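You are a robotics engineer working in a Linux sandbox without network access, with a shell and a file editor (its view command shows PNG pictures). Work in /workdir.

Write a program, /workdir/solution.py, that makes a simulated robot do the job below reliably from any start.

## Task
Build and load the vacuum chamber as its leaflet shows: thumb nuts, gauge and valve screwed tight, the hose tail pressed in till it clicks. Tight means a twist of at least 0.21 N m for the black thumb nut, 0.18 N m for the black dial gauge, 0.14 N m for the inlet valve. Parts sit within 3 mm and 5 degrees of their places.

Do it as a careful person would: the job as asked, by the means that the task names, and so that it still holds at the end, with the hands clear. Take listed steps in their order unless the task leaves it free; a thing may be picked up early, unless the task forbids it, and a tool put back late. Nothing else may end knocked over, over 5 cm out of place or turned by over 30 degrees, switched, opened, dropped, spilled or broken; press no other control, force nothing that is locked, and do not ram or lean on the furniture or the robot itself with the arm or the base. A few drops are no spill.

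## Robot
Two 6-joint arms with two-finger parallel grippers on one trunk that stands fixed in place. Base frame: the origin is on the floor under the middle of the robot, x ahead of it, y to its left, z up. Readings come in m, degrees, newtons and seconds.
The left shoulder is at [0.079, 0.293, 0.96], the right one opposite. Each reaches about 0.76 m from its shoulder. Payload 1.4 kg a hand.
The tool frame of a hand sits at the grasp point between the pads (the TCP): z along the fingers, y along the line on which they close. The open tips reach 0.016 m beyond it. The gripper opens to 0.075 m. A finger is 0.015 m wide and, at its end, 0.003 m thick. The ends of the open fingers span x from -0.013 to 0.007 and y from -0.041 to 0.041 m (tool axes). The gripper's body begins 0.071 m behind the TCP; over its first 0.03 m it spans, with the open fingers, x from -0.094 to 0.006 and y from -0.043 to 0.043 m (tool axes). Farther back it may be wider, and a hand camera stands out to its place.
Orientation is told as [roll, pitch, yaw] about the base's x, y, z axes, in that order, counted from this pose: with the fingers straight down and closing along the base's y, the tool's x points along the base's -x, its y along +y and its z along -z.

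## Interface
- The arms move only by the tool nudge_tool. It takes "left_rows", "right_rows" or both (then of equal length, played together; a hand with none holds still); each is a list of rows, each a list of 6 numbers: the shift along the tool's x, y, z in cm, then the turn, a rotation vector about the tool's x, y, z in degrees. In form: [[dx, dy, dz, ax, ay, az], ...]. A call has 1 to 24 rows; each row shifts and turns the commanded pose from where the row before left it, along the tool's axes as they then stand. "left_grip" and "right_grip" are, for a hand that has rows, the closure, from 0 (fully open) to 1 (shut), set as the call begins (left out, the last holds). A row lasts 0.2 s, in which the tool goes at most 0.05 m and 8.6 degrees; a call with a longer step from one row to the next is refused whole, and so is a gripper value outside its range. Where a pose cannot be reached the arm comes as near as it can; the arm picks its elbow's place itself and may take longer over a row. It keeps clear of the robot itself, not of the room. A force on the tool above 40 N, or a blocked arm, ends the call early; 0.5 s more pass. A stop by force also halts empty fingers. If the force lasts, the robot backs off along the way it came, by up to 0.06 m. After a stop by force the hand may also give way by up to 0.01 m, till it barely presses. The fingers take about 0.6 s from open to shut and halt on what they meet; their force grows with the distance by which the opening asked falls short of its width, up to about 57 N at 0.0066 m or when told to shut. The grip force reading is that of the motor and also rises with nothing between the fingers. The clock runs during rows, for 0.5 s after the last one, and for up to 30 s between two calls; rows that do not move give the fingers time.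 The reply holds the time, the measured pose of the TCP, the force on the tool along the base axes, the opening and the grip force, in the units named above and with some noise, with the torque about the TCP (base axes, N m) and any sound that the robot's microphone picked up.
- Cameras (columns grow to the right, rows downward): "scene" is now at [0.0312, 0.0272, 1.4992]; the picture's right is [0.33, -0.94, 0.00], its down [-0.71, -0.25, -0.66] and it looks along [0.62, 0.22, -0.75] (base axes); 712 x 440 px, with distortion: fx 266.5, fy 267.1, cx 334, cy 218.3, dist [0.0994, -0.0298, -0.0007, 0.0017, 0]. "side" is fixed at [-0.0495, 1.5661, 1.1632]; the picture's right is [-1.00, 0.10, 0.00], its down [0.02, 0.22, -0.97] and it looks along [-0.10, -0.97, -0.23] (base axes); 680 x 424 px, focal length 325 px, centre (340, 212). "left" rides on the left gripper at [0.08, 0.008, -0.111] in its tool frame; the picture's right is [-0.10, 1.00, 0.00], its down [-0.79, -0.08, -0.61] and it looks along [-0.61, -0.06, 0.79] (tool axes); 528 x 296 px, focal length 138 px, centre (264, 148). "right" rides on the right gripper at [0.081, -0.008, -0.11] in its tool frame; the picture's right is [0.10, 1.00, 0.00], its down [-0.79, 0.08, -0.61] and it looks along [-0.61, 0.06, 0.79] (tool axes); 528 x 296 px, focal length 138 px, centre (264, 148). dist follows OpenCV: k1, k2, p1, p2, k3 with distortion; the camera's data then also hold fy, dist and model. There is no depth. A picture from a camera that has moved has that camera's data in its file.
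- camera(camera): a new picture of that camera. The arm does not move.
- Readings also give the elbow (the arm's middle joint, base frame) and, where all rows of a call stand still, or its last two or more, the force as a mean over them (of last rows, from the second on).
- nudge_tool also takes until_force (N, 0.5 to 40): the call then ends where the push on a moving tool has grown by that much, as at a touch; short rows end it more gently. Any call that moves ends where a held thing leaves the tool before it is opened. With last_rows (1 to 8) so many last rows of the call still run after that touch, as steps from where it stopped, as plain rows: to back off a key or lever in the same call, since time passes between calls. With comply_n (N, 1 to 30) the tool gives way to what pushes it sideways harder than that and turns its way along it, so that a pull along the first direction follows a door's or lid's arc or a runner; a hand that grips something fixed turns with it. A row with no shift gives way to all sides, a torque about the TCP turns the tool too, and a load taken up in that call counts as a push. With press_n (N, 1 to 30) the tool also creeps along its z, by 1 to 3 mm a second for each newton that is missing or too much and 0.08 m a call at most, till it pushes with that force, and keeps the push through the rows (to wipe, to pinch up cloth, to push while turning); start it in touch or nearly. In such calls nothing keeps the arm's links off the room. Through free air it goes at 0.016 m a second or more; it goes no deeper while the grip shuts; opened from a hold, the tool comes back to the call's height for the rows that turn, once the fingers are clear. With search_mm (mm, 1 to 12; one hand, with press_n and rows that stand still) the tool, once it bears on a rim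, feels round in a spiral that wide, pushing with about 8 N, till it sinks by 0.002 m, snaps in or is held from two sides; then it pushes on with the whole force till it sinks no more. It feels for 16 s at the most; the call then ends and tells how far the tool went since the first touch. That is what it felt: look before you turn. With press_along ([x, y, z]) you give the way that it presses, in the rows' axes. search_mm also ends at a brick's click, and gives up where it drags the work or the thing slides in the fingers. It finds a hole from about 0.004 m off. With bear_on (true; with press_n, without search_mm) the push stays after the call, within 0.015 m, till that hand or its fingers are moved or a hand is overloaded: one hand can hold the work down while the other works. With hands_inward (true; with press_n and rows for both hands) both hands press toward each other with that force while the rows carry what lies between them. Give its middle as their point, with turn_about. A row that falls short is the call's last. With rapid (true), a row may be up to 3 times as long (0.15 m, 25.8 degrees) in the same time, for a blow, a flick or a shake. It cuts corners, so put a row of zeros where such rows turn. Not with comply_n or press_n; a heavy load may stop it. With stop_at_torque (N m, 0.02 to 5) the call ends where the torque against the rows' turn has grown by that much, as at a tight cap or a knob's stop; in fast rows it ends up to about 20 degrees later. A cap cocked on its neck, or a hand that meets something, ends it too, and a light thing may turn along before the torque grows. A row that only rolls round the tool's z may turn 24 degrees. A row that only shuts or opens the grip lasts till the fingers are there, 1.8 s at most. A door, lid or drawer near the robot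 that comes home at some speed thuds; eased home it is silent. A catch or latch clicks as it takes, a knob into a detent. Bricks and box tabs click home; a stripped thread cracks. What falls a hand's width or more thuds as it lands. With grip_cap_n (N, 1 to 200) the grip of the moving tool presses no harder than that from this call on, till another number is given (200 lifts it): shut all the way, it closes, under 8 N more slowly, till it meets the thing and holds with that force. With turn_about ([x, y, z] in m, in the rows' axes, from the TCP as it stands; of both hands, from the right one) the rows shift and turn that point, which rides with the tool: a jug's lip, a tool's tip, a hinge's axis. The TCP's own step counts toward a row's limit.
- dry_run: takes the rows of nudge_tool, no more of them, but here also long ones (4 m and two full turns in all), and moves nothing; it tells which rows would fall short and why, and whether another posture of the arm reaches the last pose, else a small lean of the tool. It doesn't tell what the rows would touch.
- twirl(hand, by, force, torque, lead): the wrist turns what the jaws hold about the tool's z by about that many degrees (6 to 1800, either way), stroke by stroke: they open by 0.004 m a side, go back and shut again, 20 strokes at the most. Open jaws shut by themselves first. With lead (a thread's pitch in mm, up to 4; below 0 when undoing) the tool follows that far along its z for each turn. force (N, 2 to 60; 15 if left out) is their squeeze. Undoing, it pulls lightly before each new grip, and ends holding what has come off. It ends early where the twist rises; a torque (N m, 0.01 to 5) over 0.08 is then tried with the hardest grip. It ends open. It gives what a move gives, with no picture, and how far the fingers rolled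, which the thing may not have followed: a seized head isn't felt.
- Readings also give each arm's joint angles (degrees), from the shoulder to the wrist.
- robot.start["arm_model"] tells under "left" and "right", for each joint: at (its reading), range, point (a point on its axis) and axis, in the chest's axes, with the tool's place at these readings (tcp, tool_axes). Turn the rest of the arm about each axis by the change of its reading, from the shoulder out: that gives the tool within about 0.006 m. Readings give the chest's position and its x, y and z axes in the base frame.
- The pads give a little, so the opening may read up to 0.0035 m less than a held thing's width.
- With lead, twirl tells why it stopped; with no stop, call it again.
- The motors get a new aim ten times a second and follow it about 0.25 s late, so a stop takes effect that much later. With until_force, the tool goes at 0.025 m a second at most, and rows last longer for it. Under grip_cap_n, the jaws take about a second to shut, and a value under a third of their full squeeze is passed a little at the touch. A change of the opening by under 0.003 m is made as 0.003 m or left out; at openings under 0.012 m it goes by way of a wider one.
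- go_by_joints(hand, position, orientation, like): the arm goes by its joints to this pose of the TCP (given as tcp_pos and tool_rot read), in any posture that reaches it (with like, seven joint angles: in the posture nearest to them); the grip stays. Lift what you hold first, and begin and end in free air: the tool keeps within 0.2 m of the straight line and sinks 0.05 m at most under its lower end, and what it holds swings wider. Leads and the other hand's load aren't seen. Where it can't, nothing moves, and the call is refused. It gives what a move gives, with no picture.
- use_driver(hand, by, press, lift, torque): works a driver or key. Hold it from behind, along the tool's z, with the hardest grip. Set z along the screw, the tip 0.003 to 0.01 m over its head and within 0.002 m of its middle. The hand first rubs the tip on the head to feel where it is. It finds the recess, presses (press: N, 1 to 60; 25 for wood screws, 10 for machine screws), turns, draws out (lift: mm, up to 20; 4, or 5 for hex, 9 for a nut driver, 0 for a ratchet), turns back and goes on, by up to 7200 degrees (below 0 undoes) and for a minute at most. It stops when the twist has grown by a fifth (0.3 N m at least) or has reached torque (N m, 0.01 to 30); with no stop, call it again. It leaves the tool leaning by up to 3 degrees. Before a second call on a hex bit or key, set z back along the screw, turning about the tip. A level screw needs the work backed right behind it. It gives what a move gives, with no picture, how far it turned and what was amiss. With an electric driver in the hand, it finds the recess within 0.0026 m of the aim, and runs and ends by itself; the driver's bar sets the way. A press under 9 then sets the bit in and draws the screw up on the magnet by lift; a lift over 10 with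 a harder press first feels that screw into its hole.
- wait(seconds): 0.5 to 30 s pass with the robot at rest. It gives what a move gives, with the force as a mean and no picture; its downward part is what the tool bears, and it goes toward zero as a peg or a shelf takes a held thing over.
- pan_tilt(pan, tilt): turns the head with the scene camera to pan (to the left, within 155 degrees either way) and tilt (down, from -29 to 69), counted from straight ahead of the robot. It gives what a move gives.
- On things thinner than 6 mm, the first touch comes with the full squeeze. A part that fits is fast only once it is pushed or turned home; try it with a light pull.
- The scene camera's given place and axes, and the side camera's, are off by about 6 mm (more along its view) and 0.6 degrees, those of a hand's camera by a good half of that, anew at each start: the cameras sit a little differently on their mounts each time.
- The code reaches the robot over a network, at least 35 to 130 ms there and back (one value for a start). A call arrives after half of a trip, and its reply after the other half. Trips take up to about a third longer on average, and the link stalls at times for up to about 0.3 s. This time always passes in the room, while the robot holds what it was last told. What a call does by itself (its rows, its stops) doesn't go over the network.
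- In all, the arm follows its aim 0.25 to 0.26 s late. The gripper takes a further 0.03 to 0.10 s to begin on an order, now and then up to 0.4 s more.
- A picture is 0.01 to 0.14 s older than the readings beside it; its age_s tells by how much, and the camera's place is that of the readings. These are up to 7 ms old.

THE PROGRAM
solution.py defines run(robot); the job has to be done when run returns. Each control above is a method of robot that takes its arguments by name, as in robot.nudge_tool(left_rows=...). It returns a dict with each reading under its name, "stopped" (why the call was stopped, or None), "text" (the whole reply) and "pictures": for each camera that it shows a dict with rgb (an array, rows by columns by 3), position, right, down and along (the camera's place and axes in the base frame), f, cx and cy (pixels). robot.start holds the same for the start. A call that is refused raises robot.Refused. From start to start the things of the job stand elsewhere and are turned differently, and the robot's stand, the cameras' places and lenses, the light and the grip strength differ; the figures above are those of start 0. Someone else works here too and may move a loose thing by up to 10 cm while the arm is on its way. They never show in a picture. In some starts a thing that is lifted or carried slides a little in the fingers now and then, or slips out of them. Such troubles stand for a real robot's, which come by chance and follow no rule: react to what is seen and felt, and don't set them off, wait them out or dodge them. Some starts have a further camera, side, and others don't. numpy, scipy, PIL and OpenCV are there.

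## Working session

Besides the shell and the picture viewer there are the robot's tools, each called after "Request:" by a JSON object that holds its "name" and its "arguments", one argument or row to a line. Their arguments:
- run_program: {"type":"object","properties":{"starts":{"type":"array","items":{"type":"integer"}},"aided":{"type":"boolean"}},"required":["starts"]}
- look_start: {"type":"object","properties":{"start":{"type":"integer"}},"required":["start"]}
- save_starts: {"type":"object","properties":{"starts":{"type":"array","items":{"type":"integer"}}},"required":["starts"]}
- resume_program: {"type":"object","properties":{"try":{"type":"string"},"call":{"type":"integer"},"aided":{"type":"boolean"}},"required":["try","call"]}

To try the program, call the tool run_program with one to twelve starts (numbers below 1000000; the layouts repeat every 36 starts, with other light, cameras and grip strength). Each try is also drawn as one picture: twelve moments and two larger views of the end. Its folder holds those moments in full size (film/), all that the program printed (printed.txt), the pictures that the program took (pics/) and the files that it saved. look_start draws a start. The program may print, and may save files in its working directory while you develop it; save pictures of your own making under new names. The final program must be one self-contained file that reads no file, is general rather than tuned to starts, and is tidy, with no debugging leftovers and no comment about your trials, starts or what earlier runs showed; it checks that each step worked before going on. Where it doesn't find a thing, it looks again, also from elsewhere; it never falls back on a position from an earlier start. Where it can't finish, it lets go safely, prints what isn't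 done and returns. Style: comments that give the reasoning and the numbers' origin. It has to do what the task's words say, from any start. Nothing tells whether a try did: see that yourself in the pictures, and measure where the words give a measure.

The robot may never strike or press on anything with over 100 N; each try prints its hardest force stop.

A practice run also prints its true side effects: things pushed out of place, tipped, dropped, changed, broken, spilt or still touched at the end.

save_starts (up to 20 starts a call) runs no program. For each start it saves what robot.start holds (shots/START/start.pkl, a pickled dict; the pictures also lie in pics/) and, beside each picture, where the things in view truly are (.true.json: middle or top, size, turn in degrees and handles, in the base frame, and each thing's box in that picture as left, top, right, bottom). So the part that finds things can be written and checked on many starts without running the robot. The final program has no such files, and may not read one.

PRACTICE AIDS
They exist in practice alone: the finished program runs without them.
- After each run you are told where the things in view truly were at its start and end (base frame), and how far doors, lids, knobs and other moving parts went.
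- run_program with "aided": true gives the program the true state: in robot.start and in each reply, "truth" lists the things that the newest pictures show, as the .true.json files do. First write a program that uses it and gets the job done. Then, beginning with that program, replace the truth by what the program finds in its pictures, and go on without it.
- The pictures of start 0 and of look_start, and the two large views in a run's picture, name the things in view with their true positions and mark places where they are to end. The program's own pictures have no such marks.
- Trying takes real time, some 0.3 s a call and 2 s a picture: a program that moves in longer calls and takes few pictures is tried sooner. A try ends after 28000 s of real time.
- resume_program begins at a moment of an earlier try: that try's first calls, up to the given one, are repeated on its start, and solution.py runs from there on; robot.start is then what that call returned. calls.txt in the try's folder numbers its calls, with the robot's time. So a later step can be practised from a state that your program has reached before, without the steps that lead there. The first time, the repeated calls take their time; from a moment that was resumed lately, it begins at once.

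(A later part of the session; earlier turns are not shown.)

```bash
cd /workdir && cat src/d_arm.py
```

```text
# ---------------------------------------------------------------------------
# One arm: its true pose, and moves that allow for its soft, sticky joints.
# A joint is a spring with dry friction: it trails its aim by a fixed angle while
# it slides and stands still inside that band. So the rows are worked out in joint
# space, with the aim led by that angle, and end with the aim in the band's middle.
# ---------------------------------------------------------------------------

TRAIL = np.array([0.55, 1.45, 1.05, 1.25, 1.0, 0.8]) * DEG  # aim minus reading, sliding
DRAG = np.array([0.2, 0.2, 0.2, 1.0, 1.0, 1.0])  # viscous lag, in rows
STIFFNESS = np.array([80.0, 80, 80, 10, 10, 10])  # N m / rad
FLEX = np.array([0, 0, 0, 0.35, 0.6, 0.6]) * DEG  # bend past the encoder, per N m
WEIGHTS = {"tube": 2.1, "lid": 3.5, "sinker": 1.2, "gauge": 1.0, "valve": 0.8}  # N, felt at the wrist
FULL_OPENING = 75 * MM
ROW_SHIFT, ROW_TURN, CALL_ROWS = 0.049, 8.4 * DEG, 24  # just inside the limits of nudge_tool


class Link:
    """The robot's calls, keeping the newest readings and the sounds heard."""

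    def __init__(self, robot):
        self.robot, self.readings, self.sounds = robot, dict(robot.start), ""

    def call(self, name, **arguments):
        try:
            reply = getattr(self.robot, name)(**arguments)
        except self.robot.Refused as refusal:
            raise Failed(f"{name} was refused: {refusal}") from None
        self.readings.update(reply)
        self.sounds += str(reply.get("heard") or "")
        return reply

    def heard(self, *words):
        """Whether there was such a sound since this was last asked."""
        sounds, self.sounds = self.sounds, ""
        return any(word in sounds for word in words)


class Arm:
    def __init__(self, link, side):
        self.link, self.side, self.chain, self.as_read = link, side, Chain(side), Chain(side)
        self.offsets = np.zeros(6)  # true minus read joint angles; see Calibration
        self.aim, self.astray = self.read(), True  # the joint angles aimed at; whether that is only a guess
        self.mount = inverse(self.chain.tool(self.aim)) @ View(link.readings["pictures"][side]).T
        self.friction = np.column_stack([np.zeros(6), TRAIL])  # per joint: middle and half width of its band
        self.doubt = np.tile(np.diag([0.4 * DEG, 0.15 * DEG]) ** 2, (6, 1, 1))
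        self.kick = np.full((6, 2), 1.3) * TRAIL[:, None]  # pulse that just frees a joint, each way
        self.closure, self.held, self.grasp = 0.0, None, None
        self.corrections = {}  # by kind of anchor: the last one that its camera needed
        self.in_hand = self.as_taken = np.eye(4)  # the held part in the tool's axes: now, and when gripped

    def reading(self, name):
        return np.array(self.link.readings[f"{self.side}_{name}"])

    def read(self):
        """The angles are read to 0.1 degrees and the TCP to 0.1 mm; together they give about 0.03."""
        q = self.reading("joint angles")[JOINTS] * DEG
        T, J = self.as_read.tool(q), self.as_read.jacobian(q)
        axes = Rotation.from_euler("xyz", self.reading("tool_rot"), degrees=True).as_matrix() @ FINGERS_DOWN
        miss = np.r_[np.zeros(6), 4 * (self.reading("tcp_pos") - T[:3, 3]), turn_vector(axes @ T[:3, :3].T)]
        return q + np.linalg.lstsq(np.vstack([np.eye(6), 4 * J[:3], J[3:]]), miss, rcond=None)[0]

    def error(self, q):
        return self.offsets + FLEX * self.chain.wrist_load(q)

    @property
    def q(self):
        read = self.read()
        return read + self.error(read)

    @property
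    def tool(self):
        return self.chain.tool(self.q)

    @property
    def opening(self):
        return float(self.reading("opening"))

    @property
    def part(self):
        return self.tool @ self.in_hand

    @property
    def holds(self):
        return self.held is not None and self.opening > max(1 * MM, self.grasp.width - 5 * MM)

    @property
    def at_ease(self):
        return np.abs(self.aim - self.neutral(self.read())).max() < 0.8 * DEG

    def room(self, q):
        """The least angle between true joint angles and the ends of their ranges; -1 if unreachable."""
        read = q - self.offsets
        room = np.minimum(read - LOWEST, HIGHEST - read)
        room[..., 2] -= 20 * DEG  # the elbow is straight at 14 degrees, and of no use near there
        return np.nan_to_num(room.min(-1), nan=-1.0)

    def send(self, aims, **options):
        """Play joint aims as rows, split where a step is too long."""
        aims = np.clip(np.vstack([self.aim, aims]), LOWEST + 0.2 * DEG, HIGHEST - 0.2 * DEG)
        aims[0], aims[:, 2] = self.aim, np.maximum(aims[:, 2], 17 * DEG)
        while True:
            poses = self.chain.tool(aims)
            steps = inverse(poses[:-1]) @ poses[1:]
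            counts = np.maximum(norm(steps[:, :3, 3]) / ROW_SHIFT, norm(turn_vector(steps)) / ROW_TURN)
            counts = np.ceil(counts / (3 if options.get("rapid") else 1))
            if counts.max() <= 1:
                break
            aims = np.vstack([aims[0]] + [np.linspace(a, b, max(int(n), 1) + 1)[1:]
                                          for a, b, n in zip(aims, aims[1:], counts)])
        rows = np.column_stack([steps[:, :3, 3] * 100, turn_vector(steps) / DEG]).tolist()
        for first in range(0, len(rows), CALL_ROWS):
            reply = self.link.call("nudge_tool", **{f"{self.side}_rows": rows[first:first + CALL_ROWS],
                                                    f"{self.side}_grip": self.closure}, **options)
            if reply["stopped"] or "out of reach" in reply["text"]:
                self.aim, self.astray = self.read(), True
                raise Failed(f"the {self.side} arm was stopped: {reply['stopped'] or 'out of reach'}")
        self.aim = aims[-1]

    def realign(self):
        """After a stop the robot aims at where the arm then stood, which is not read. An absolute move sets it anew."""
        if self.astray:
            self.aim, self.astray = self.read(), False
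            self.link.call("go_by_joints", hand=self.side, position=self.reading("tcp_pos").tolist(),
                           orientation=self.reading("tool_rot").tolist(), like=self.reading("joint angles").tolist())

    def bearing(self, q):
        """How far the joints give under the weight of what the hand holds."""
        if not self.held:
            return np.zeros(6)
        middle = apply(self.in_hand, self.held.corners.mean(0))
        return self.chain.jacobian(q, middle)[2] * WEIGHTS.get(self.held.kind, 0) / STIFFNESS

    def neutral(self, read):
        """The aim that lies in the middle of the joints' bands at these readings."""
        return read + self.friction[:, 0] + self.bearing(read)

    def follow(self, path, push=None, at=(0, 0, 0), hold=2, wait=False, learn=True, **options):
        """Run along true joint angles, one a row.

        `push` is a wrench (tool on work, at a point of the tool) to build up on the way and keep,
        or several, spread evenly over the rows. With `wait`, the fingers get to their opening first.
        """
        start = self.read()
        path = np.vstack([start, path - self.error(np.asarray(path))])
        still = np.abs(path - start).max(0) < 0.1 * DEG
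        path[:, still] = start[still]
        steps = np.diff(path, axis=0)
        speed = np.vstack([0 * start, (steps[:-1] + steps[1:]) / 2, 0 * start])
        way = np.zeros_like(path)
        for k in range(len(steps)):
            moving = np.clip(steps[k] / (0.03 * DEG), -1, 1)
            way[k + 1] = np.where(np.abs(moving) < 1, np.clip(way[k] + moving, -1, 1), moving)
        way[0] = way[1]
        aims = np.array([self.neutral(q) for q in path]) + self.friction[:, 1] * way + DRAG * speed
        aims = np.vstack([aims] + [aims[-1]] * hold)
        if push is not None:
            knots = np.array(push if np.ndim(push) == 2 else (np.zeros(6), push))
            rows = np.linspace(0, len(knots) - 1, len(aims))
            wrenches = np.column_stack([np.interp(rows, range(len(knots)), part) for part in knots.T])
            reads = [*path, *[path[-1]] * hold]
            aims = aims + [w @ self.chain.jacobian(q, at) / STIFFNESS for q, w in zip(reads, wrenches)]
        else:
            aims = np.vstack([aims, self.neutral(path[-1])])
        if wait:  # a first row that stands still lasts that long; the robot takes it only from an arm at ease
            aims = np.vstack([[self.aim] if self.at_ease else [self.neutral(start)] * 3, aims])
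        self.send(aims, **options)
        if push is not None or self.astray or not learn:
            return
        end = self.read()
        slid = (np.sum(steps[-4:] * way[-1], 0) > 0.2 * DEG) & (np.abs(end - start) > 0.15 * DEG)
        self.learn(path[-1] - end, way[-1], slid & (np.abs(way[-1]) == 1))

    def learn(self, short, way, slid):
        """Kalman update of each joint's band from how far it fell short; the band drifts with posture."""
        self.doubt[:, 0, 0] += (0.1 * DEG) ** 2
        for j in np.flatnonzero(slid):
            h = np.array([1, way[j]])
            gain = self.doubt[j] @ h / (h @ self.doubt[j] @ h + (0.15 * DEG) ** 2)
            self.friction[j] += gain * np.clip(short[j], -DEG, DEG)
            self.doubt[j] -= np.outer(gain, h @ self.doubt[j])
        self.friction[:, 0] = np.clip(self.friction[:, 0], -DEG, DEG)  # more than that is a touch, not friction

    def timed(self, path, pace):
        """Rows along a joint path with a soft start and stop; `pace` is metres per row."""
        poses = self.chain.tool(path)
        steps = inverse(poses[:-1]) @ poses[1:]
        length = np.r_[0, np.cumsum(np.maximum(norm(steps[:, :3, 3]), 0.3 * norm(turn_vector(steps))) + 1e-9)]
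        count = int(length[-1] / pace) + 2
        speed = np.minimum(np.minimum(np.arange(count) + 1, count - np.arange(count)), 3.0)
        at = np.cumsum(speed) / speed.sum() * length[-1]
        return np.column_stack([np.interp(at, length, joint) for joint in path.T])

    def line(self, goal, start=None, count=12):
        """Joint angles along the straight way of the tool to a pose."""
        start = self.tool if start is None else start
        share = np.linspace(0, 1, count)[:, None]
        poses = np.tile(np.eye(4), (count, 1, 1))
        poses[:, :3, 3] = start[:3, 3] + share * (goal[:3, 3] - start[:3, 3])
        poses[:, :3, :3] = start[:3, :3] @ Rotation.from_rotvec(share * turn_vector(inverse(start) @ goal)).as_matrix()
        return self.chain.solve(poses)

    def move(self, goal, pace=0.008, **options):
        path = self.line(goal)
        if np.isnan(path).any() or self.room(path[-1]) < -0.5 * DEG:
            raise Failed(f"out of the {self.side} arm's reach")
        self.follow(self.timed(path, pace), **options)

    def rise(self, by):
        """Straight up, as far as the arm reaches. Far out the shoulder sticks hardest, so the height is checked."""
        goal = shifted(self.tool, by * EZ)
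        for extra in (0, 2 * MM, 6 * MM):
            path = self.line(shifted(goal, extra * EZ))
            path = path[np.cumprod(self.room(path) > min(0, self.room(path[0]) - DEG)) > 0]
            if len(path) > 1 and goal[2, 3] - self.tool[2, 3] > min(5 * MM, by / 3):
                self.follow(self.timed(path, max(0.008, by / 12)))

    def rest(self, rows=1):
        """Put the aim in the middle of the bands where the arm stands: it then presses on nothing."""
        self.send([self.neutral(self.read())] * rows)

    def bear(self, read, point, force):
        """Aim past the posture `read`, so that a point of the tool presses with this force."""
        aim = self.neutral(read) + force @ self.chain.jacobian(read, point)[:3] / STIFFNESS
        self.send(np.vstack([np.linspace(self.aim, aim, 5)[1:], aim, aim]))

    def set_opening(self, opening):
        """The fingers go there as the next move begins."""
        self.closure = float(np.clip(1 - opening / FULL_OPENING, 0, 1))

    def grip(self, opening, **options):
        self.set_opening(opening)
        self.send([self.aim] * 2, **options)

    def swung(self, q, point, height):
        """Joint angles with a point of the tool brought to a height by the shoulder alone."""
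        q = q.copy()
        for _ in range(3):
            q[1] += (height - apply(self.chain.tool(q), point)[2]) / self.chain.jacobian(q, point)[2, 1]
        return q

    def dip(self, point, height):
        """Send a point of the tool toward a height by the shoulder alone: the other joints stay stuck, so the way
        is known. It presses with about 0.4 N for each millimetre it is kept from. Returns the angle still missing."""
        start = self.q
        end = self.swung(start, point, height)
        self.follow(self.timed(np.linspace(start, end, 5), 0.005), learn=False)
        return end[1] - self.q[1]

    def swing_to(self, point, height):
        """The same through free air, till it is there. A short way takes a little more, to free the joint."""
        way = np.sign(height - apply(self.tool, point)[2])
        for extra in np.array([0, 0.7, 2, 4.5]) * MM:
            left = (height - apply(self.tool, point)[2]) * way
            if left < (1.1 if way < 0 else 2) * MM:
                return
            short = self.dip(point, height + way * extra)
            note("      sank", left * way * 1000, short / DEG, self.friction[1] / DEG)  #dev
            if way < 0 and left > 4 * MM and not extra:  # this tells the shoulder's friction here and now
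                self.friction[1, 0] = np.clip(self.friction[1, 0] + 0.8 * np.clip(short, -0.5 * DEG, 0.5 * DEG), -DEG, DEG)

    def landing(self, frame, goal):
        """Where a dip to the height of `goal` would bring a frame of the tool."""
        return self.chain.tool(self.swung(self.q, frame[:3, 3], goal[2, 3])) @ frame

    def landing_miss(self, frame, goal):
        """Shift (x, y) and yaw from there to the goal."""
        landed = self.landing(frame, goal)
        return np.r_[goal[:2, 3] - landed[:2, 3], turn_vector(goal @ inverse(landed))[2]]

    def jog(self, frame, miss, lever, least):
        """One small step of a frame of the tool by `miss`; yaw counts as much as it moves a point at `lever`.

        The big joints jump by millimetres when they break free. The wrist's joints, given
        one-row pulses, step by about 0.45 of what the pulse has over their breakaway.
        """
        before, size = self.read(), 3 if lever else 2
        J = self.chain.jacobian(self.q, frame[:3, 3])[[0, 1, 5]] * [[1], [1], [lever]]
        joints = max(([3, 4, 5][:size], [3, 0, 5][:size], [2, 4, 5][:size]),
                     key=lambda some: abs(np.linalg.det(J[:size, some])) * (4 if some[:2] == [3, 4] else 1))
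        want, pulse = np.zeros(6), np.zeros(6)
        want[joints] = np.linalg.solve(J[:size, joints], (miss * [1, 1, lever])[:size])
        joints = [j for j in joints if norm(J[:, j] * want[j]) > least]
        for j in joints:
            pulse[j] = np.sign(want[j]) * (self.kick[j, int(want[j] > 0)] + 2.0 * min(abs(want[j]), DEG))
        middle, after = self.neutral(before), np.clip(want, -0.5 * DEG, 0.5 * DEG)
        self.send([middle + pulse, middle + after])
        moved = self.read() - before
        for j in joints:
            short = min(abs(want[j]), DEG) - moved[j] * np.sign(want[j])
            stuck = abs(moved[j]) < 0.06 * DEG
            self.kick[j, int(want[j] > 0)] += np.clip(0.8 * short + 0.1 * DEG * stuck, -0.4 * DEG, 0.4 * DEG)
        self.kick = np.clip(self.kick, 0.3 * TRAIL[:, None], 2.5 * TRAIL[:, None])

    def trim(self, frame, goal, within, lever=0.0, tries=6):
        """Bring the landing miss under `within`, and keep clear of the goal's height meanwhile."""
        for _ in range(tries):
            if norm(self.landing_miss(frame, goal) * [1, 1, lever]) < within:
                return
            if (self.tool @ frame - goal)[2, 3] < 2.5 * MM:  # the wrist lowers the tool as it steps inward
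                self.swing_to(frame[:3, 3], goal[2, 3] + 5 * MM)
            self.jog(frame, self.landing_miss(frame, goal), lever, within / 2)

    def hover(self, frame, goal, height, aside=1.0):
        """The tool's pose from which sinking by `height` brings a frame of the tool to `goal`.

        That way is slanted; it is cut short where it would begin more than `aside` off the upright.
        """
        q = self.chain.solve(goal @ inverse(frame))
        if self.room(q) < -0.5 * DEG:
            raise Failed(f"out of the {self.side} arm's reach")
        way = self.chain.jacobian(q, frame[:3, 3])[:3, 1]
        height = min(height, aside * abs(way[2]) / (norm(way[:2]) + 1e-6))
        return self.chain.tool(self.swung(q, frame[:3, 3], goal[2, 3] + height))

    def look(self):
        view = View(self.link.call("camera", camera=self.side)["pictures"][self.side])
        view.arm, view.read, view.opening = self, self.read(), self.opening
        self.locate(view)
        for hull in hand_hulls(view.opening):
            view.cover(apply(inverse(self.mount), hull))
        return view

    def locate(self, view):
        view.tool = self.chain.tool(view.read + self.error(view.read))
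        view.T = view.tool @ self.mount


# The finger in the tool's axes (mm), measured with both hands' cameras: at each z the
# x of its back edge and its thickness. Its front face is at x = 6, its pad is flat.
FINGER = np.array([(14.5, -9.8, 1.9), (8, -15.8, 3.1), (0, -21.6, 4.6), (-10, -28.1, 6.2),
                   (-25, -37.2, 12.4), (-45, -50.9, 20.8), (-71, -94, 24)])
FINGER_FRONT, FINGER_END = 6.0, 15.4
PAD_THICKNESS = 0.9  # the fingers look that much farther out than the opening reads
DARK = (-1, 0, 0)


def finger_outline(opening):
    wires, pad = [], opening / MM / 2 + PAD_THICKNESS
    for side in (1, -1):
        if pad > 10:
            wires.append(Wire([(x, side * pad, z) for z, x, _ in FINGER[:6]], (0, side, 0), DARK))
        wires.append(Wire([(FINGER_FRONT, side * (pad + t), z) for z, _, t in FINGER[:6]], (0, -side, 0), DARK))
        wires.append(Wire([(FINGER_FRONT, side * (pad + y), FINGER_END) for y in (0.3, 1.5)], -EZ, DARK))
    return wires


def hand_hulls(opening):
    """Convex pieces of the hand that stand in its own camera's picture."""
    pad = opening / MM / 2 + PAD_THICKNESS
    hulls = [list(itertools.product((-94, 8), (-46, 46), (-71, -100))),
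             list(itertools.product((-80, 20), (-36, 36), (-85, -135)))]
    for side, first in itertools.product((1, -1), range(len(FINGER) - 1)):
        hulls.append([(x, side * (pad + y), z + (z > 10)) for z, back, thick in FINGER[first:first + 2]
                      for x, y in ((back, 0), (FINGER_FRONT, 0), (FINGER_FRONT, thick))])
    return [np.array(hull, float) * MM for hull in hulls]


def hand_solids(opening, sign):
    """The hand as it hides things from other cameras, in the tool's axes."""
    sideways, pad = pose(turn(-90 * DEG * EX)), opening / MM / 2 + PAD_THICKNESS
    solids = [box((-95, 9), (-45, 45), (-100, -70)), Round(33, (-220, -100), at=(-44, 0)),
              box((68, 106), (8 * sign - 22, 8 * sign + 22), (-138, -100)), box((0, 70), (-10, 18), (-128, -112))]
    for (z0, back0, _), (z1, back1, thick) in ((FINGER[0], FINGER[3]), (FINGER[3], FINGER[5]), (FINGER[5], FINGER[6])):
        corners = [(back0 - 1, -z0 - 1.5), (FINGER_FRONT + 1, -z0 - 1.5), (FINGER_FRONT + 1, -z1), (back1 - 1, -z1)]
        solids += [Prism(corners, y, frame=sideways) for y in ((pad, pad + thick), (-pad - thick, -pad))]
    return solids
```

```bash
cd /workdir && cat src/i_cell.py src/ib_seeking.py
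```

```text
# ---------------------------------------------------------------------------
# The robot at its table: looking, getting about, and keeping track of the things.
# ---------------------------------------------------------------------------

# Places for the left hand's camera, mirrored for the right: TCP, then heading, lean and roll in degrees.
# They differ in every joint, so that each joint's offset shows, and stay 7 cm over the rods.
SURVEY = [((0.30, 0.42, 0.99), 5, 10, 0), ((0.47, 0.44, 0.98), -20, 30, 15), ((0.50, 0.22, 0.98), -25, 28, -20),
          ((0.36, 0.22, 0.98), -55, 20, -35), ((0.33, 0.13, 0.99), 10, 20, 25), ((0.45, 0.05, 0.99), -35, 42, 0),
          ((0.27, 0.26, 0.97), -30, 5, 10)]
PARKED = ((0.24, 0.56, 1.06), 55, 25, 0)  # out of the head camera's way
WORKSPACE = (0.15, -0.45), (0.92, 0.72)
HEAD_TURNS = [(4, 55), (22, 50), (-16, 50)]  # pan and tilt; the first shows the whole workspace
COUNTS = {"nut": 3}


class Missing(Failed):
    def __init__(self, thing):
        super().__init__(f"the {thing.kind} is not where it was")
        self.thing = thing


class Cell:
    def __init__(self, robot):
        self.link = Link(robot)
        self.arms = [Arm(self.link, side) for side in ("left", "right")]
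        self.things, self.gains, self.head_error, self.random = [], {}, np.eye(4), np.random.default_rng(0)
        self.front = self.left_end = None  # the table's edges
        self.first_views = []

    def all(self, kind):
        return [thing for thing in self.things if thing.kind == kind]

    def one(self, kind):
        return self.all(kind)[0]

    def other(self, arm):
        return self.arms[arm is self.arms[0]]

    def standing(self, but=()):
        return [t for t in self.things if t not in but and all(t is not arm.held for arm in self.arms)]

    # ----- getting about

    def posture(self, arm, place):
        at, *angles = place
        heading, lean, roll = np.array(angles) * DEG * [arm.chain.sign, 1, arm.chain.sign]
        return arm.chain.solve(pose(hand_axes(heading, lean, roll), np.array(at) * [1, arm.chain.sign, 1]))

    def go(self, arm, q, pace=0.03, may_park=True):
        """Go round the things with a wide margin; failing that, with the other arm parked, or with a narrow one.

        A load is kept well over the table, where it can be taken up again if it slips.
        """
        arm.realign()
        for margin in (0.018, 0.018, 0.008) if may_park else (0.018, 0.008):
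            least_x = self.front + 0.08 if arm.held and margin > 0.01 else -np.inf
            path = Space(arm, self.standing(), self.other(arm)).route(arm.q, q, arm.opening, margin, least_x)
            if path is not None:
                return arm.follow(arm.timed(path, pace))
            note("  no way", arm.side, margin)  #dev
            if may_park:
                self.park(self.other(arm))
        raise Failed(f"no clear way for the {arm.side} arm")

    def park(self, arm):
        q = self.posture(arm, PARKED)
        if norm(q - arm.q) > 10 * DEG:
            self.go(arm, q, 0.035, False)

    def make_room(self, arm, postures):
        """Park the other arm if it stands near these postures."""
        other = self.other(arm)
        if Space(other, [], arm, postures).clearance(other.q, other.opening) < 0.012:
            self.park(other)

    # ----- looking

    def look(self, arm=None):
        """A picture from a hand's camera, or else from the head's."""
        if arm:
            view = arm.look()
        else:
            view = View(self.link.call("camera", camera="scene")["pictures"]["scene"])
            view.T = view.T @ self.head_error
        view.balance(self.gains.get(arm.side if arm else "scene", np.ones(3)))
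        view.hands = [(hand_solids(a.opening, a.chain.sign), a.tool) for a in self.arms if a is not arm]
        return view

    def look_over(self, turn_number=0):
        for arm in self.arms:
            if not arm.held:
                self.park(arm)
        pan, tilt = HEAD_TURNS[turn_number]
        self.link.call("pan_tilt", pan=pan, tilt=tilt)
        return self.look()

    def hiding(self, *but):
        """The things that may stand between a camera and a part."""
        for arm in self.arms:
            if arm.held:
                arm.held.T = arm.part
        return [(t.solids, t.T) for t in self.things if t not in but and t.solids
                and any(norm(t.T[:2, 3] - b.T[:2, 3]) < 0.2 for b in but)]

    def fit(self, views, thing, spread, T=None, reaches=(4, 3, 2, 1.5, 1.5), start=None):
        return Fit(views, thing.solids, thing.T if T is None else T, spread, self.hiding(thing), reaches, start)

    def sight(self, view, thing, T, doubt, rise, yaw):
        """The best fit of a resting part that may lie up to `doubt` beside T, `rise` mm higher and `yaw` degrees round."""
        spread, fits = level_spread(T, (5, 5, rise, 0.4, 0.4, yaw)), []
        for start in (turned(T, way * yaw * DEG * EZ) for way in (0, 1, -1)):
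            if all(fit.match < 0.6 * thing.plainness for fit in fits):
                outline = Outline(view, thing.solids, start, self.hiding(thing))
                slides = [outline.best_slide(start, doubt)[0], 0 * EX] if len(outline.at) > 5 else [0 * EX]
                fits += [self.fit([view], thing, spread, shifted(start, by), (3, 3, 2, 1.5, 1.5)) for by in slides]
        return max(fits, key=lambda fit: fit.match)

    def set_pose(self, thing, T):
        """Take over a part's place and yaw, for it and all that is built on it or lies on it."""
        change = flat(*T[:2, 3], 0, yaw_of(T @ inverse(thing.T))) @ inverse(flat(*thing.T[:2, 3]))
        for other in self.things:
            if other is thing or {"base": other.fitted, "tray": other.on_tray}.get(thing.kind):
                other.T = change @ other.T

    def anchored(self, view, main):
        """Correct a view's pose so that it shows the base or the tray as known; returns the correction.

        In their places they match by 0.5 to 0.95.
        """
        parts = [t for t in self.things if (t.on_tray if main.kind == "tray" else t.fitted and t.kind == "lid")]
        solids, others, fits = joined(main, parts), self.hiding(main, *parts), []
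        start = inverse(view.arm.corrections.get(main.kind, np.eye(4))) @ main.T
        spread = (3, 3, 3, 0.5, 0.5, 0.5) if main.kind == "base" else (5, 5, 2, 0.4, 0.4, 1.5)
        for reaches in ((5, 4, 3, 2, 1.5, 1.5), (3, 2, 1.5, 1.5)):
            fits.append(Fit([view], solids, main.T, spread, others, reaches, start))
            start = pose(main.T[:3, :3], fits[0].T[:3, 3])  # the shiny rods can hold a fit at a wrong turn
        fit = max(fits, key=lambda fit: fit.match)
        correction = view.arm.corrections[main.kind] = main.T @ inverse(fit.T) if fit.match > 0.4 else np.eye(4)
        note("    anchor", view.arm.side, (fit.T[:3, 3] - main.T[:3, 3]) * 1000, turn_vector(fit.T @ inverse(main.T)) / DEG, fit.match, fit.seen)  #dev
        if fit.match < (0.33 if main.kind == "base" else 0.43) and fit.seen > 0.3:
            raise Missing(main)
        view.T = correction @ view.T
        return correction

    def watch(self, arm, points, camera, postures=None, steep=False, sought=None):
        """Put a hand's camera where it sees these points well, across the line of sight of another camera,
        and clear of the other arm in its postures. Tells whether it got there."""
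        worker, middle, count = self.other(arm), points.mean(0), 6000
        around_z, up, far, aside, lean, roll = self.random.uniform(
            [-180 * DEG, 10 * DEG, 0.10, -60 * DEG, 20 * DEG, -25 * DEG],
            [180 * DEG, 50 * DEG, 0.32, 60 * DEG, 85 * DEG, 25 * DEG], (count, 6)).T
        up, lean = up + steep * 30 * DEG, lean - steep * 20 * DEG
        poses = np.tile(np.eye(4), (count, 1, 1))
        poses[:, :3, :3] = about(2, around_z + np.pi + aside) @ about(1, -lean) @ about(2, roll) @ FINGERS_DOWN
        poses[:, :3, 3] = (middle + far[:, None] * (about(2, around_z) @ about(1, -up))[..., 0]
                           - poses[:, :3, :3] @ arm.mount[:3, 3])
        q = np.vstack([arm.q, arm.chain.solve(poses)])
        stay = np.arange(len(q)) == 0
        able = arm.room(q) > 3 * DEG
        q, stay = q[able], stay[able]
        cameras = arm.chain.tool(q) @ arm.mount
        seen = (points - cameras[:, None, :3, 3]) @ cameras[:, :3, :3]
        slopes = seen[..., :2] / np.maximum(seen[..., 2:], 0.01)
        # The picture spans slopes of 1.9 by 1.07; its own fingers fill the half with y over 0.
        inside = (np.abs(slopes[..., 0]) < 1.7) & (slopes[..., 1] > -0.98) & (slopes[..., 1] < -0.08)
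        sight, other_sight = (unit(middle - T[..., :3, 3]) for T in (cameras, camera))
        merit = inside.mean(1) ** 2 * norm(np.cross(sight, other_sight)) / (norm(seen.mean(1)) + 0.05) * (1 + 0.3 * stay)
        some = np.argsort(-merit)[:500]
        clearance = Space(arm, self.standing(), worker, postures).clearance(q[some], arm.opening)
        some = some[clearance > (0.029 if sought else 0.015)][:80]  # a sought part may lie anywhere near
        tool = worker.tool if postures is None else worker.chain.tool(postures[0])
        hiding = [(hand_solids(worker.opening, worker.chain.sign), tool)] + [
            (t.solids, t.T) for t in self.standing([sought])
            if t.kind in ("base", "tray", "lid", "gauge", "valve", "blank", "sinker") and norm(t.T[:2, 3] - middle[:2]) < 0.25]
        for k in some:
            merit[k] *= unhidden(points, cameras[k, :3, 3], hiding).mean()
        for k in sorted(some, key=lambda k: -merit[k])[:5]:
            try:
                note("  watch", merit[k], stay[k], (cameras[k, :3, 3] - middle) * 1000)  #dev
                if not stay[k]:
                    self.go(arm, q[k], may_park=False)
                return bool(merit[k] > 0.3)
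            except Failed:
                continue
        return False

    # ----- the first look round

    def survey(self):
        # Until the things are found, all up to the rods' height counts as taken.
        self.things = [Thing("unknown", np.eye(4), [box((170, 900), (-900, 900), (700, 915))])]
        views = [self.look_over()]
        for arm in self.arms:
            for place in SURVEY:
                self.go(arm, self.posture(arm, place), 0.035)
                views.append(self.look(arm))
            self.park(arm)
        self.take_stock(views)

    def take_stock(self, views):
        for arm in (None, *self.arms):
            own = [view for view in views if view.arm is arm]
            gains = wood_gains(own, grid(np.arange(0.36, 0.66, 0.01), np.arange(-0.1, 0.5, 0.01), TABLE))
            self.gains[arm.side if arm else "scene"] = gains
            for view in own:
                view.balance(gains)
        calibration = Calibration(self.arms, views)
        self.head_error = calibration.head_error
        self.find_parts(views)
        level = [thing for thing in self.things if thing.kind not in ("tube", "tray")]
        calibration.level(level, [TABLE + PAINT[thing.kind][0] * MM for thing in level])
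        self.head_error = calibration.head_error
        for thing in self.things:
            T = flat(*thing.T[:2, 3], TABLE + PAINT[thing.kind][0] * MM, yaw_of(thing.T))
            thing.T = Fit(nearest_views(views, T), thing.solids, T, (6, 6, 0.3, 0.05, 0.05, 3), self.hiding(thing),
                          reaches=(5, 4, 3, 2, 1.5, 1.5)).T
        tray, gasket = self.one("tray"), self.one("black gasket")
        self.things += [*tray_parts(tray), Thing("battens", flat(*gasket.T[:2, 3], TABLE)), Thing("clutter", tray.T)]
        self.first_views, (self.front, self.left_end) = views, table_edges(views[0])

    def find_parts(self, views):
        front, left_end = table_edges(views[0])
        found, table = [], ((front, WORKSPACE[0][1]), (WORKSPACE[1][0], left_end))
        for kind in PAINT:
            count = COUNTS.get(kind, 1)
            known = found + [part for tray in found if tray.kind == "tray" for part in tray_parts(tray)]
            fits = search(views, kind, *table, known, count)
            for turn_number in range(1, len(HEAD_TURNS)):
                if len(fits) < count:
                    fits = search([self.look_over(turn_number)] + views[1:], kind, *table, known, count)
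            for view in views[1:]:
                if len(fits) < count:
                    fits += search([view] + [v for v in views if v is not view], kind, *table,
                                   known + [Thing(kind, fit.T) for fit in fits], count - len(fits))
            if len(fits) < count:
                raise Failed(f"the {kind} was not found")
            found += [Thing(kind, fit.T) for fit in fits]
        self.things = found


# ---------------------------------------------------------------------------
# Finding a part again after it has fallen or has been moved. What differs from the first
# pictures, and has its colours, tells where to look; two close pictures tell how it lies.
# ---------------------------------------------------------------------------

HUES = {**{kind: paint[0][0] for kind, (_, paint) in PAINT.items()},
        **dict.fromkeys(("washer", "sinker", "lid"), "haze grey white"),
        "blank": "brass red", "ring": "blue grey", "nut": "black brass",
        "base": "blue grey white", "tube": "haze grey wood",
        "valve": "brass red grey", "gauge": "black white grey brass", "tail": "brass red"}


def hue_share(view, kind, pixels):
    view.shares = view.shares or colour_shares(view)
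    return sample(sum(view.shares[name] for name in HUES[kind].split()), pixels) * view.usable(pixels)


def changes(view, before, places):
    """How surely the places look different in two pictures; a pixel's shift between them doesn't count."""
    now, then = sample(view.colour, view.project(places)), before.project(places)
    low, high = (sample(spread(before.colour, np.ones((3, 3))), then) for spread in (cv2.erode, cv2.dilate))
    differs = norm(np.maximum(np.maximum(low - now, now - high), 0) * [1, 2, 2])
    return np.where(before.usable(then), np.minimum(differs / 10, 1), 0.5)


def cheapest(places, costs, apart):
    """Costs and places, the cheapest first, no two nearer than `apart`."""
    costs = costs.copy()
    while costs.min() < np.inf:
        place = places[costs.argmin()]
        yield costs.min(), place
        costs[norm(places - place) < apart] = np.inf


def reach_to(arm, points):
    return norm(points[..., :2] - arm.chain.root[:2])


class Seeking(Cell):
    def nearer_arm(self, thing):
        return min(self.arms, key=lambda arm: reach_to(arm, thing.T[:3, 3]))

    def on_floor(self, places, known):
        """The places brought to what a part would lie on there: the table, or a wide, flat thing."""
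        places = places * [1, 1, 0] + TABLE * EZ
        for thing in known:
            if thing.kind in ("tray", "base", "lid", "battens"):
                plate = thing.body[0]
                over = plate.sideways(apply(inverse(thing.T), places)[..., :2]) < 0
                places[..., 2] = np.maximum(places[..., 2], over * (thing.T[2, 3] + plate.high))
        return places

    def lookouts(self):
        """Ever new pictures of the table: from the head, then from the hands."""
        yield self.look_over()
        behind = self.one("base").T[:3, 3] + 0.12 * EX  # what the chamber hides from the head
        for arm in self.arms:
            if self.watch(arm, behind + around(30, 0) * MM, pose(at=behind + EX), steep=True):
                yield self.look(arm)
        for turn_number in range(1, len(HEAD_TURNS)):
            yield self.look_over(turn_number)
        for arm, place in itertools.product(self.arms, SURVEY[::2]):
            with contextlib.suppress(Failed):
                self.go(arm, self.posture(arm, place), 0.035)
                yield self.look(arm)

    def sightings(self, view, thing, lost_at):
        """The likeliest places of a lost part in a picture."""
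        known, (low, high) = self.standing([thing]), WORKSPACE
        xs, ys = (np.arange(a, b, 3 * MM) for a, b in zip((self.front, low[1]), (high[0], self.left_end)))
        floor = self.on_floor(grid(xs, ys, 0).reshape(len(ys), len(xs), 3), known)
        places = floor + max(thing.size.min() / 2, 2 * MM) * EZ
        before = min(self.first_views, key=lambda first: norm(first.T[:3, 3] - view.T[:3, 3]))
        odds = changes(view, before, places) * hue_share(view, thing.kind, view.project(places))
        odds[odds > 0.1] *= unhidden(places[odds > 0.1], view.T[:3, 3], [(t.solids, t.T) for t in known] + view.hands)
        # A blot of the part's own size counts; a wider one is something else.
        width = thing.size.max() / 2.5 / (3 * MM)
        odds = (cv2.GaussianBlur(odds, (0, 0), width) - cv2.GaussianBlur(odds, (0, 0), 3 * width)).ravel()
        floor = floor.reshape(-1, 3)
        costs = np.where(odds > 0.03, -odds / (1 + (norm(floor - lost_at) / 0.2) ** 2), np.inf)
        found = list(itertools.islice(cheapest(floor, costs, 0.6 * thing.size.max() + 12 * MM), 3))
        note("  sightings", [(round(cost, 2), np.round(place * 1000)) for cost, place in found])  #dev
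        return [place for cost, place in found if cost < 0.4 * found[0][0]]

    def lying_fit(self, views, thing, place, last):
        """How a part lies near a place, if not as it did `last`: (how well that matches, its pose)."""
        others, starts = self.hiding(thing), [last, thing.taken_from[0]]
        for rest in thing.rests() + [turn(tilt * DEG * EY) for tilt in (25, 50, 72) if thing.kind == "blank"]:
            slid = []
            for T in thing.laid_out(rest, place, 15 * DEG):
                outline = Outline(views[0], thing.solids, T, others)
                if len(outline.at) > 5:
                    shift, merit = outline.best_slide(T, 10 * MM + thing.size.max() / 3)
                    slid.append((merit, shifted(T, shift)))
            starts += [T for _, T in sorted(slid, key=lambda start: -start[0])[:4]]
        if thing.kind == "tray":  # its outline is the same either way round
            starts = [T for T in starts if T[:3, 0] @ last[:3, 0] > 0]

        def rated(T, propped):
            """Each edge found speaks for a pose and each missing one against; a propped pose needs more."""
            spread = level_spread(T, (6, 6, 6, 10, 10, 10) if propped else (5, 5, 1.5, 1, 1, 8))
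            fit = Fit(views, thing.solids, T, spread, others, (7, 5, 3, 2, 1.5, 1.5)[not propped:])
            outlines = [o for o in (Outline(view, thing.solids, fit.T, others) for view in views) if len(o.at)]
            if fit.seen < 0.3 or not outlines:
                return -np.inf, 0.0, T
            hue = np.hstack([hue_share(o.view, thing.kind, o.at + 1.5 * o.normals) for o in outlines]).mean()
            match = fit.match / np.sqrt(thing.plainness) * min(hue / 0.4, 1)
            return (match - 0.3 - 0.1 * propped) * sum(o.weights.sum() for o in outlines), match, fit.T

        fits = [rated(T, propped) for T in starts for propped in (False, True)]
        for attempt in range(21):
            T = sorted(fits, key=lambda fit: -fit[0])[attempt % 3][2] @ pose(at=thing.middle)
            fits.append(rated(T @ nudged(self.random.normal(0, np.repeat([4 * MM, 14 * DEG], 3))) @ pose(at=-thing.middle), True))
        self.all_fits = fits  #dev
        return max(fits, key=lambda fit: fit[0])[1:]

    def inspect(self, thing, place, last):
        """The same, from two close pictures taken across each other."""
        points, views = place + around(thing.size.max() / 2 + 10 * MM, 10 * MM), []
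        nearer = min(self.arms, key=lambda arm: reach_to(arm, place))
        if norm((apply(last, thing.middle) - place)[:2]) > MM or apply(last, thing.corners)[:, 2].min() > place[2] + 15 * MM:
            thing.T = thing.laid_out(np.eye(3), place)[0]
        try:
            for arm in (nearer, nearer, self.other(nearer), self.other(nearer)):
                if len(views) < 2:
                    self.park(self.other(arm))
                    if self.watch(arm, points, views[0].T if views else pose(at=place + EX), steep=True, sought=thing):
                        views.append(self.look(arm))
            return self.lying_fit(views, thing, place, last) if views else (0.0, last)
        finally:
            thing.T = last

    def best_find(self, thing):
        """The same for the best of the places where a part may have got to."""
        last, lost_at = thing.T, self.on_floor(apply(thing.T, thing.middle), self.standing([thing]))
        best, tried, known, (width, _, height) = (0.0, last), [], self.things, thing.size / MM
        # Meanwhile the hands keep clear of its seat, and of all round where a tall thing may stand.
        self.things = known + [Thing("unknown", last, thing.body)] * (thing.fitted or thing.on_tray)
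        self.things += [Thing("unknown", flat(*lost_at), [Round(width / 2 + 100, (0, height))])] * int(height > 100)
        sightings = (place for view in self.lookouts() for place in self.sightings(view, thing, lost_at))
        try:
            for place in itertools.chain([lost_at], sightings):
                if all(norm(place - other) > 10 * MM for other in tried):
                    best = max(best, self.inspect(thing, place, last), key=lambda found: found[0])
                    tried.append(place)
                    note("  inspected", thing.kind, place * 1000, best[0], fmt(best[1]))  #dev
                    if best[0] > 0.75 - 0.03 * len(tried) or len(tried) > 9:
                        break
        finally:
            self.things = known
        return best[0], thing.right_way_up(best[1])

    def locate(self, thing):
        """Search for a part. One that was built in counts as there unless it is plainly seen elsewhere."""
        last, (match, T) = thing.T, self.best_find(thing)
        shift = apply(T, thing.middle) - apply(last, thing.middle)
        tipped = tilt_of(inverse(T) @ last) > np.clip(6 * MM / thing.size.max(), 7 * DEG, 20 * DEG)
        as_before = abs(shift[2]) < 3.5 * MM and not tipped and not toppled(last)
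        seated = thing.on_tray or thing.fitted
        if match < (0.6 if seated else 0.45) or (seated and as_before and norm(shift) < 3.5 * MM):
            return
        thing.on_tray = thing.fitted = False
        if as_before:
            self.set_pose(thing, T)
        else:
            thing.T = T
```

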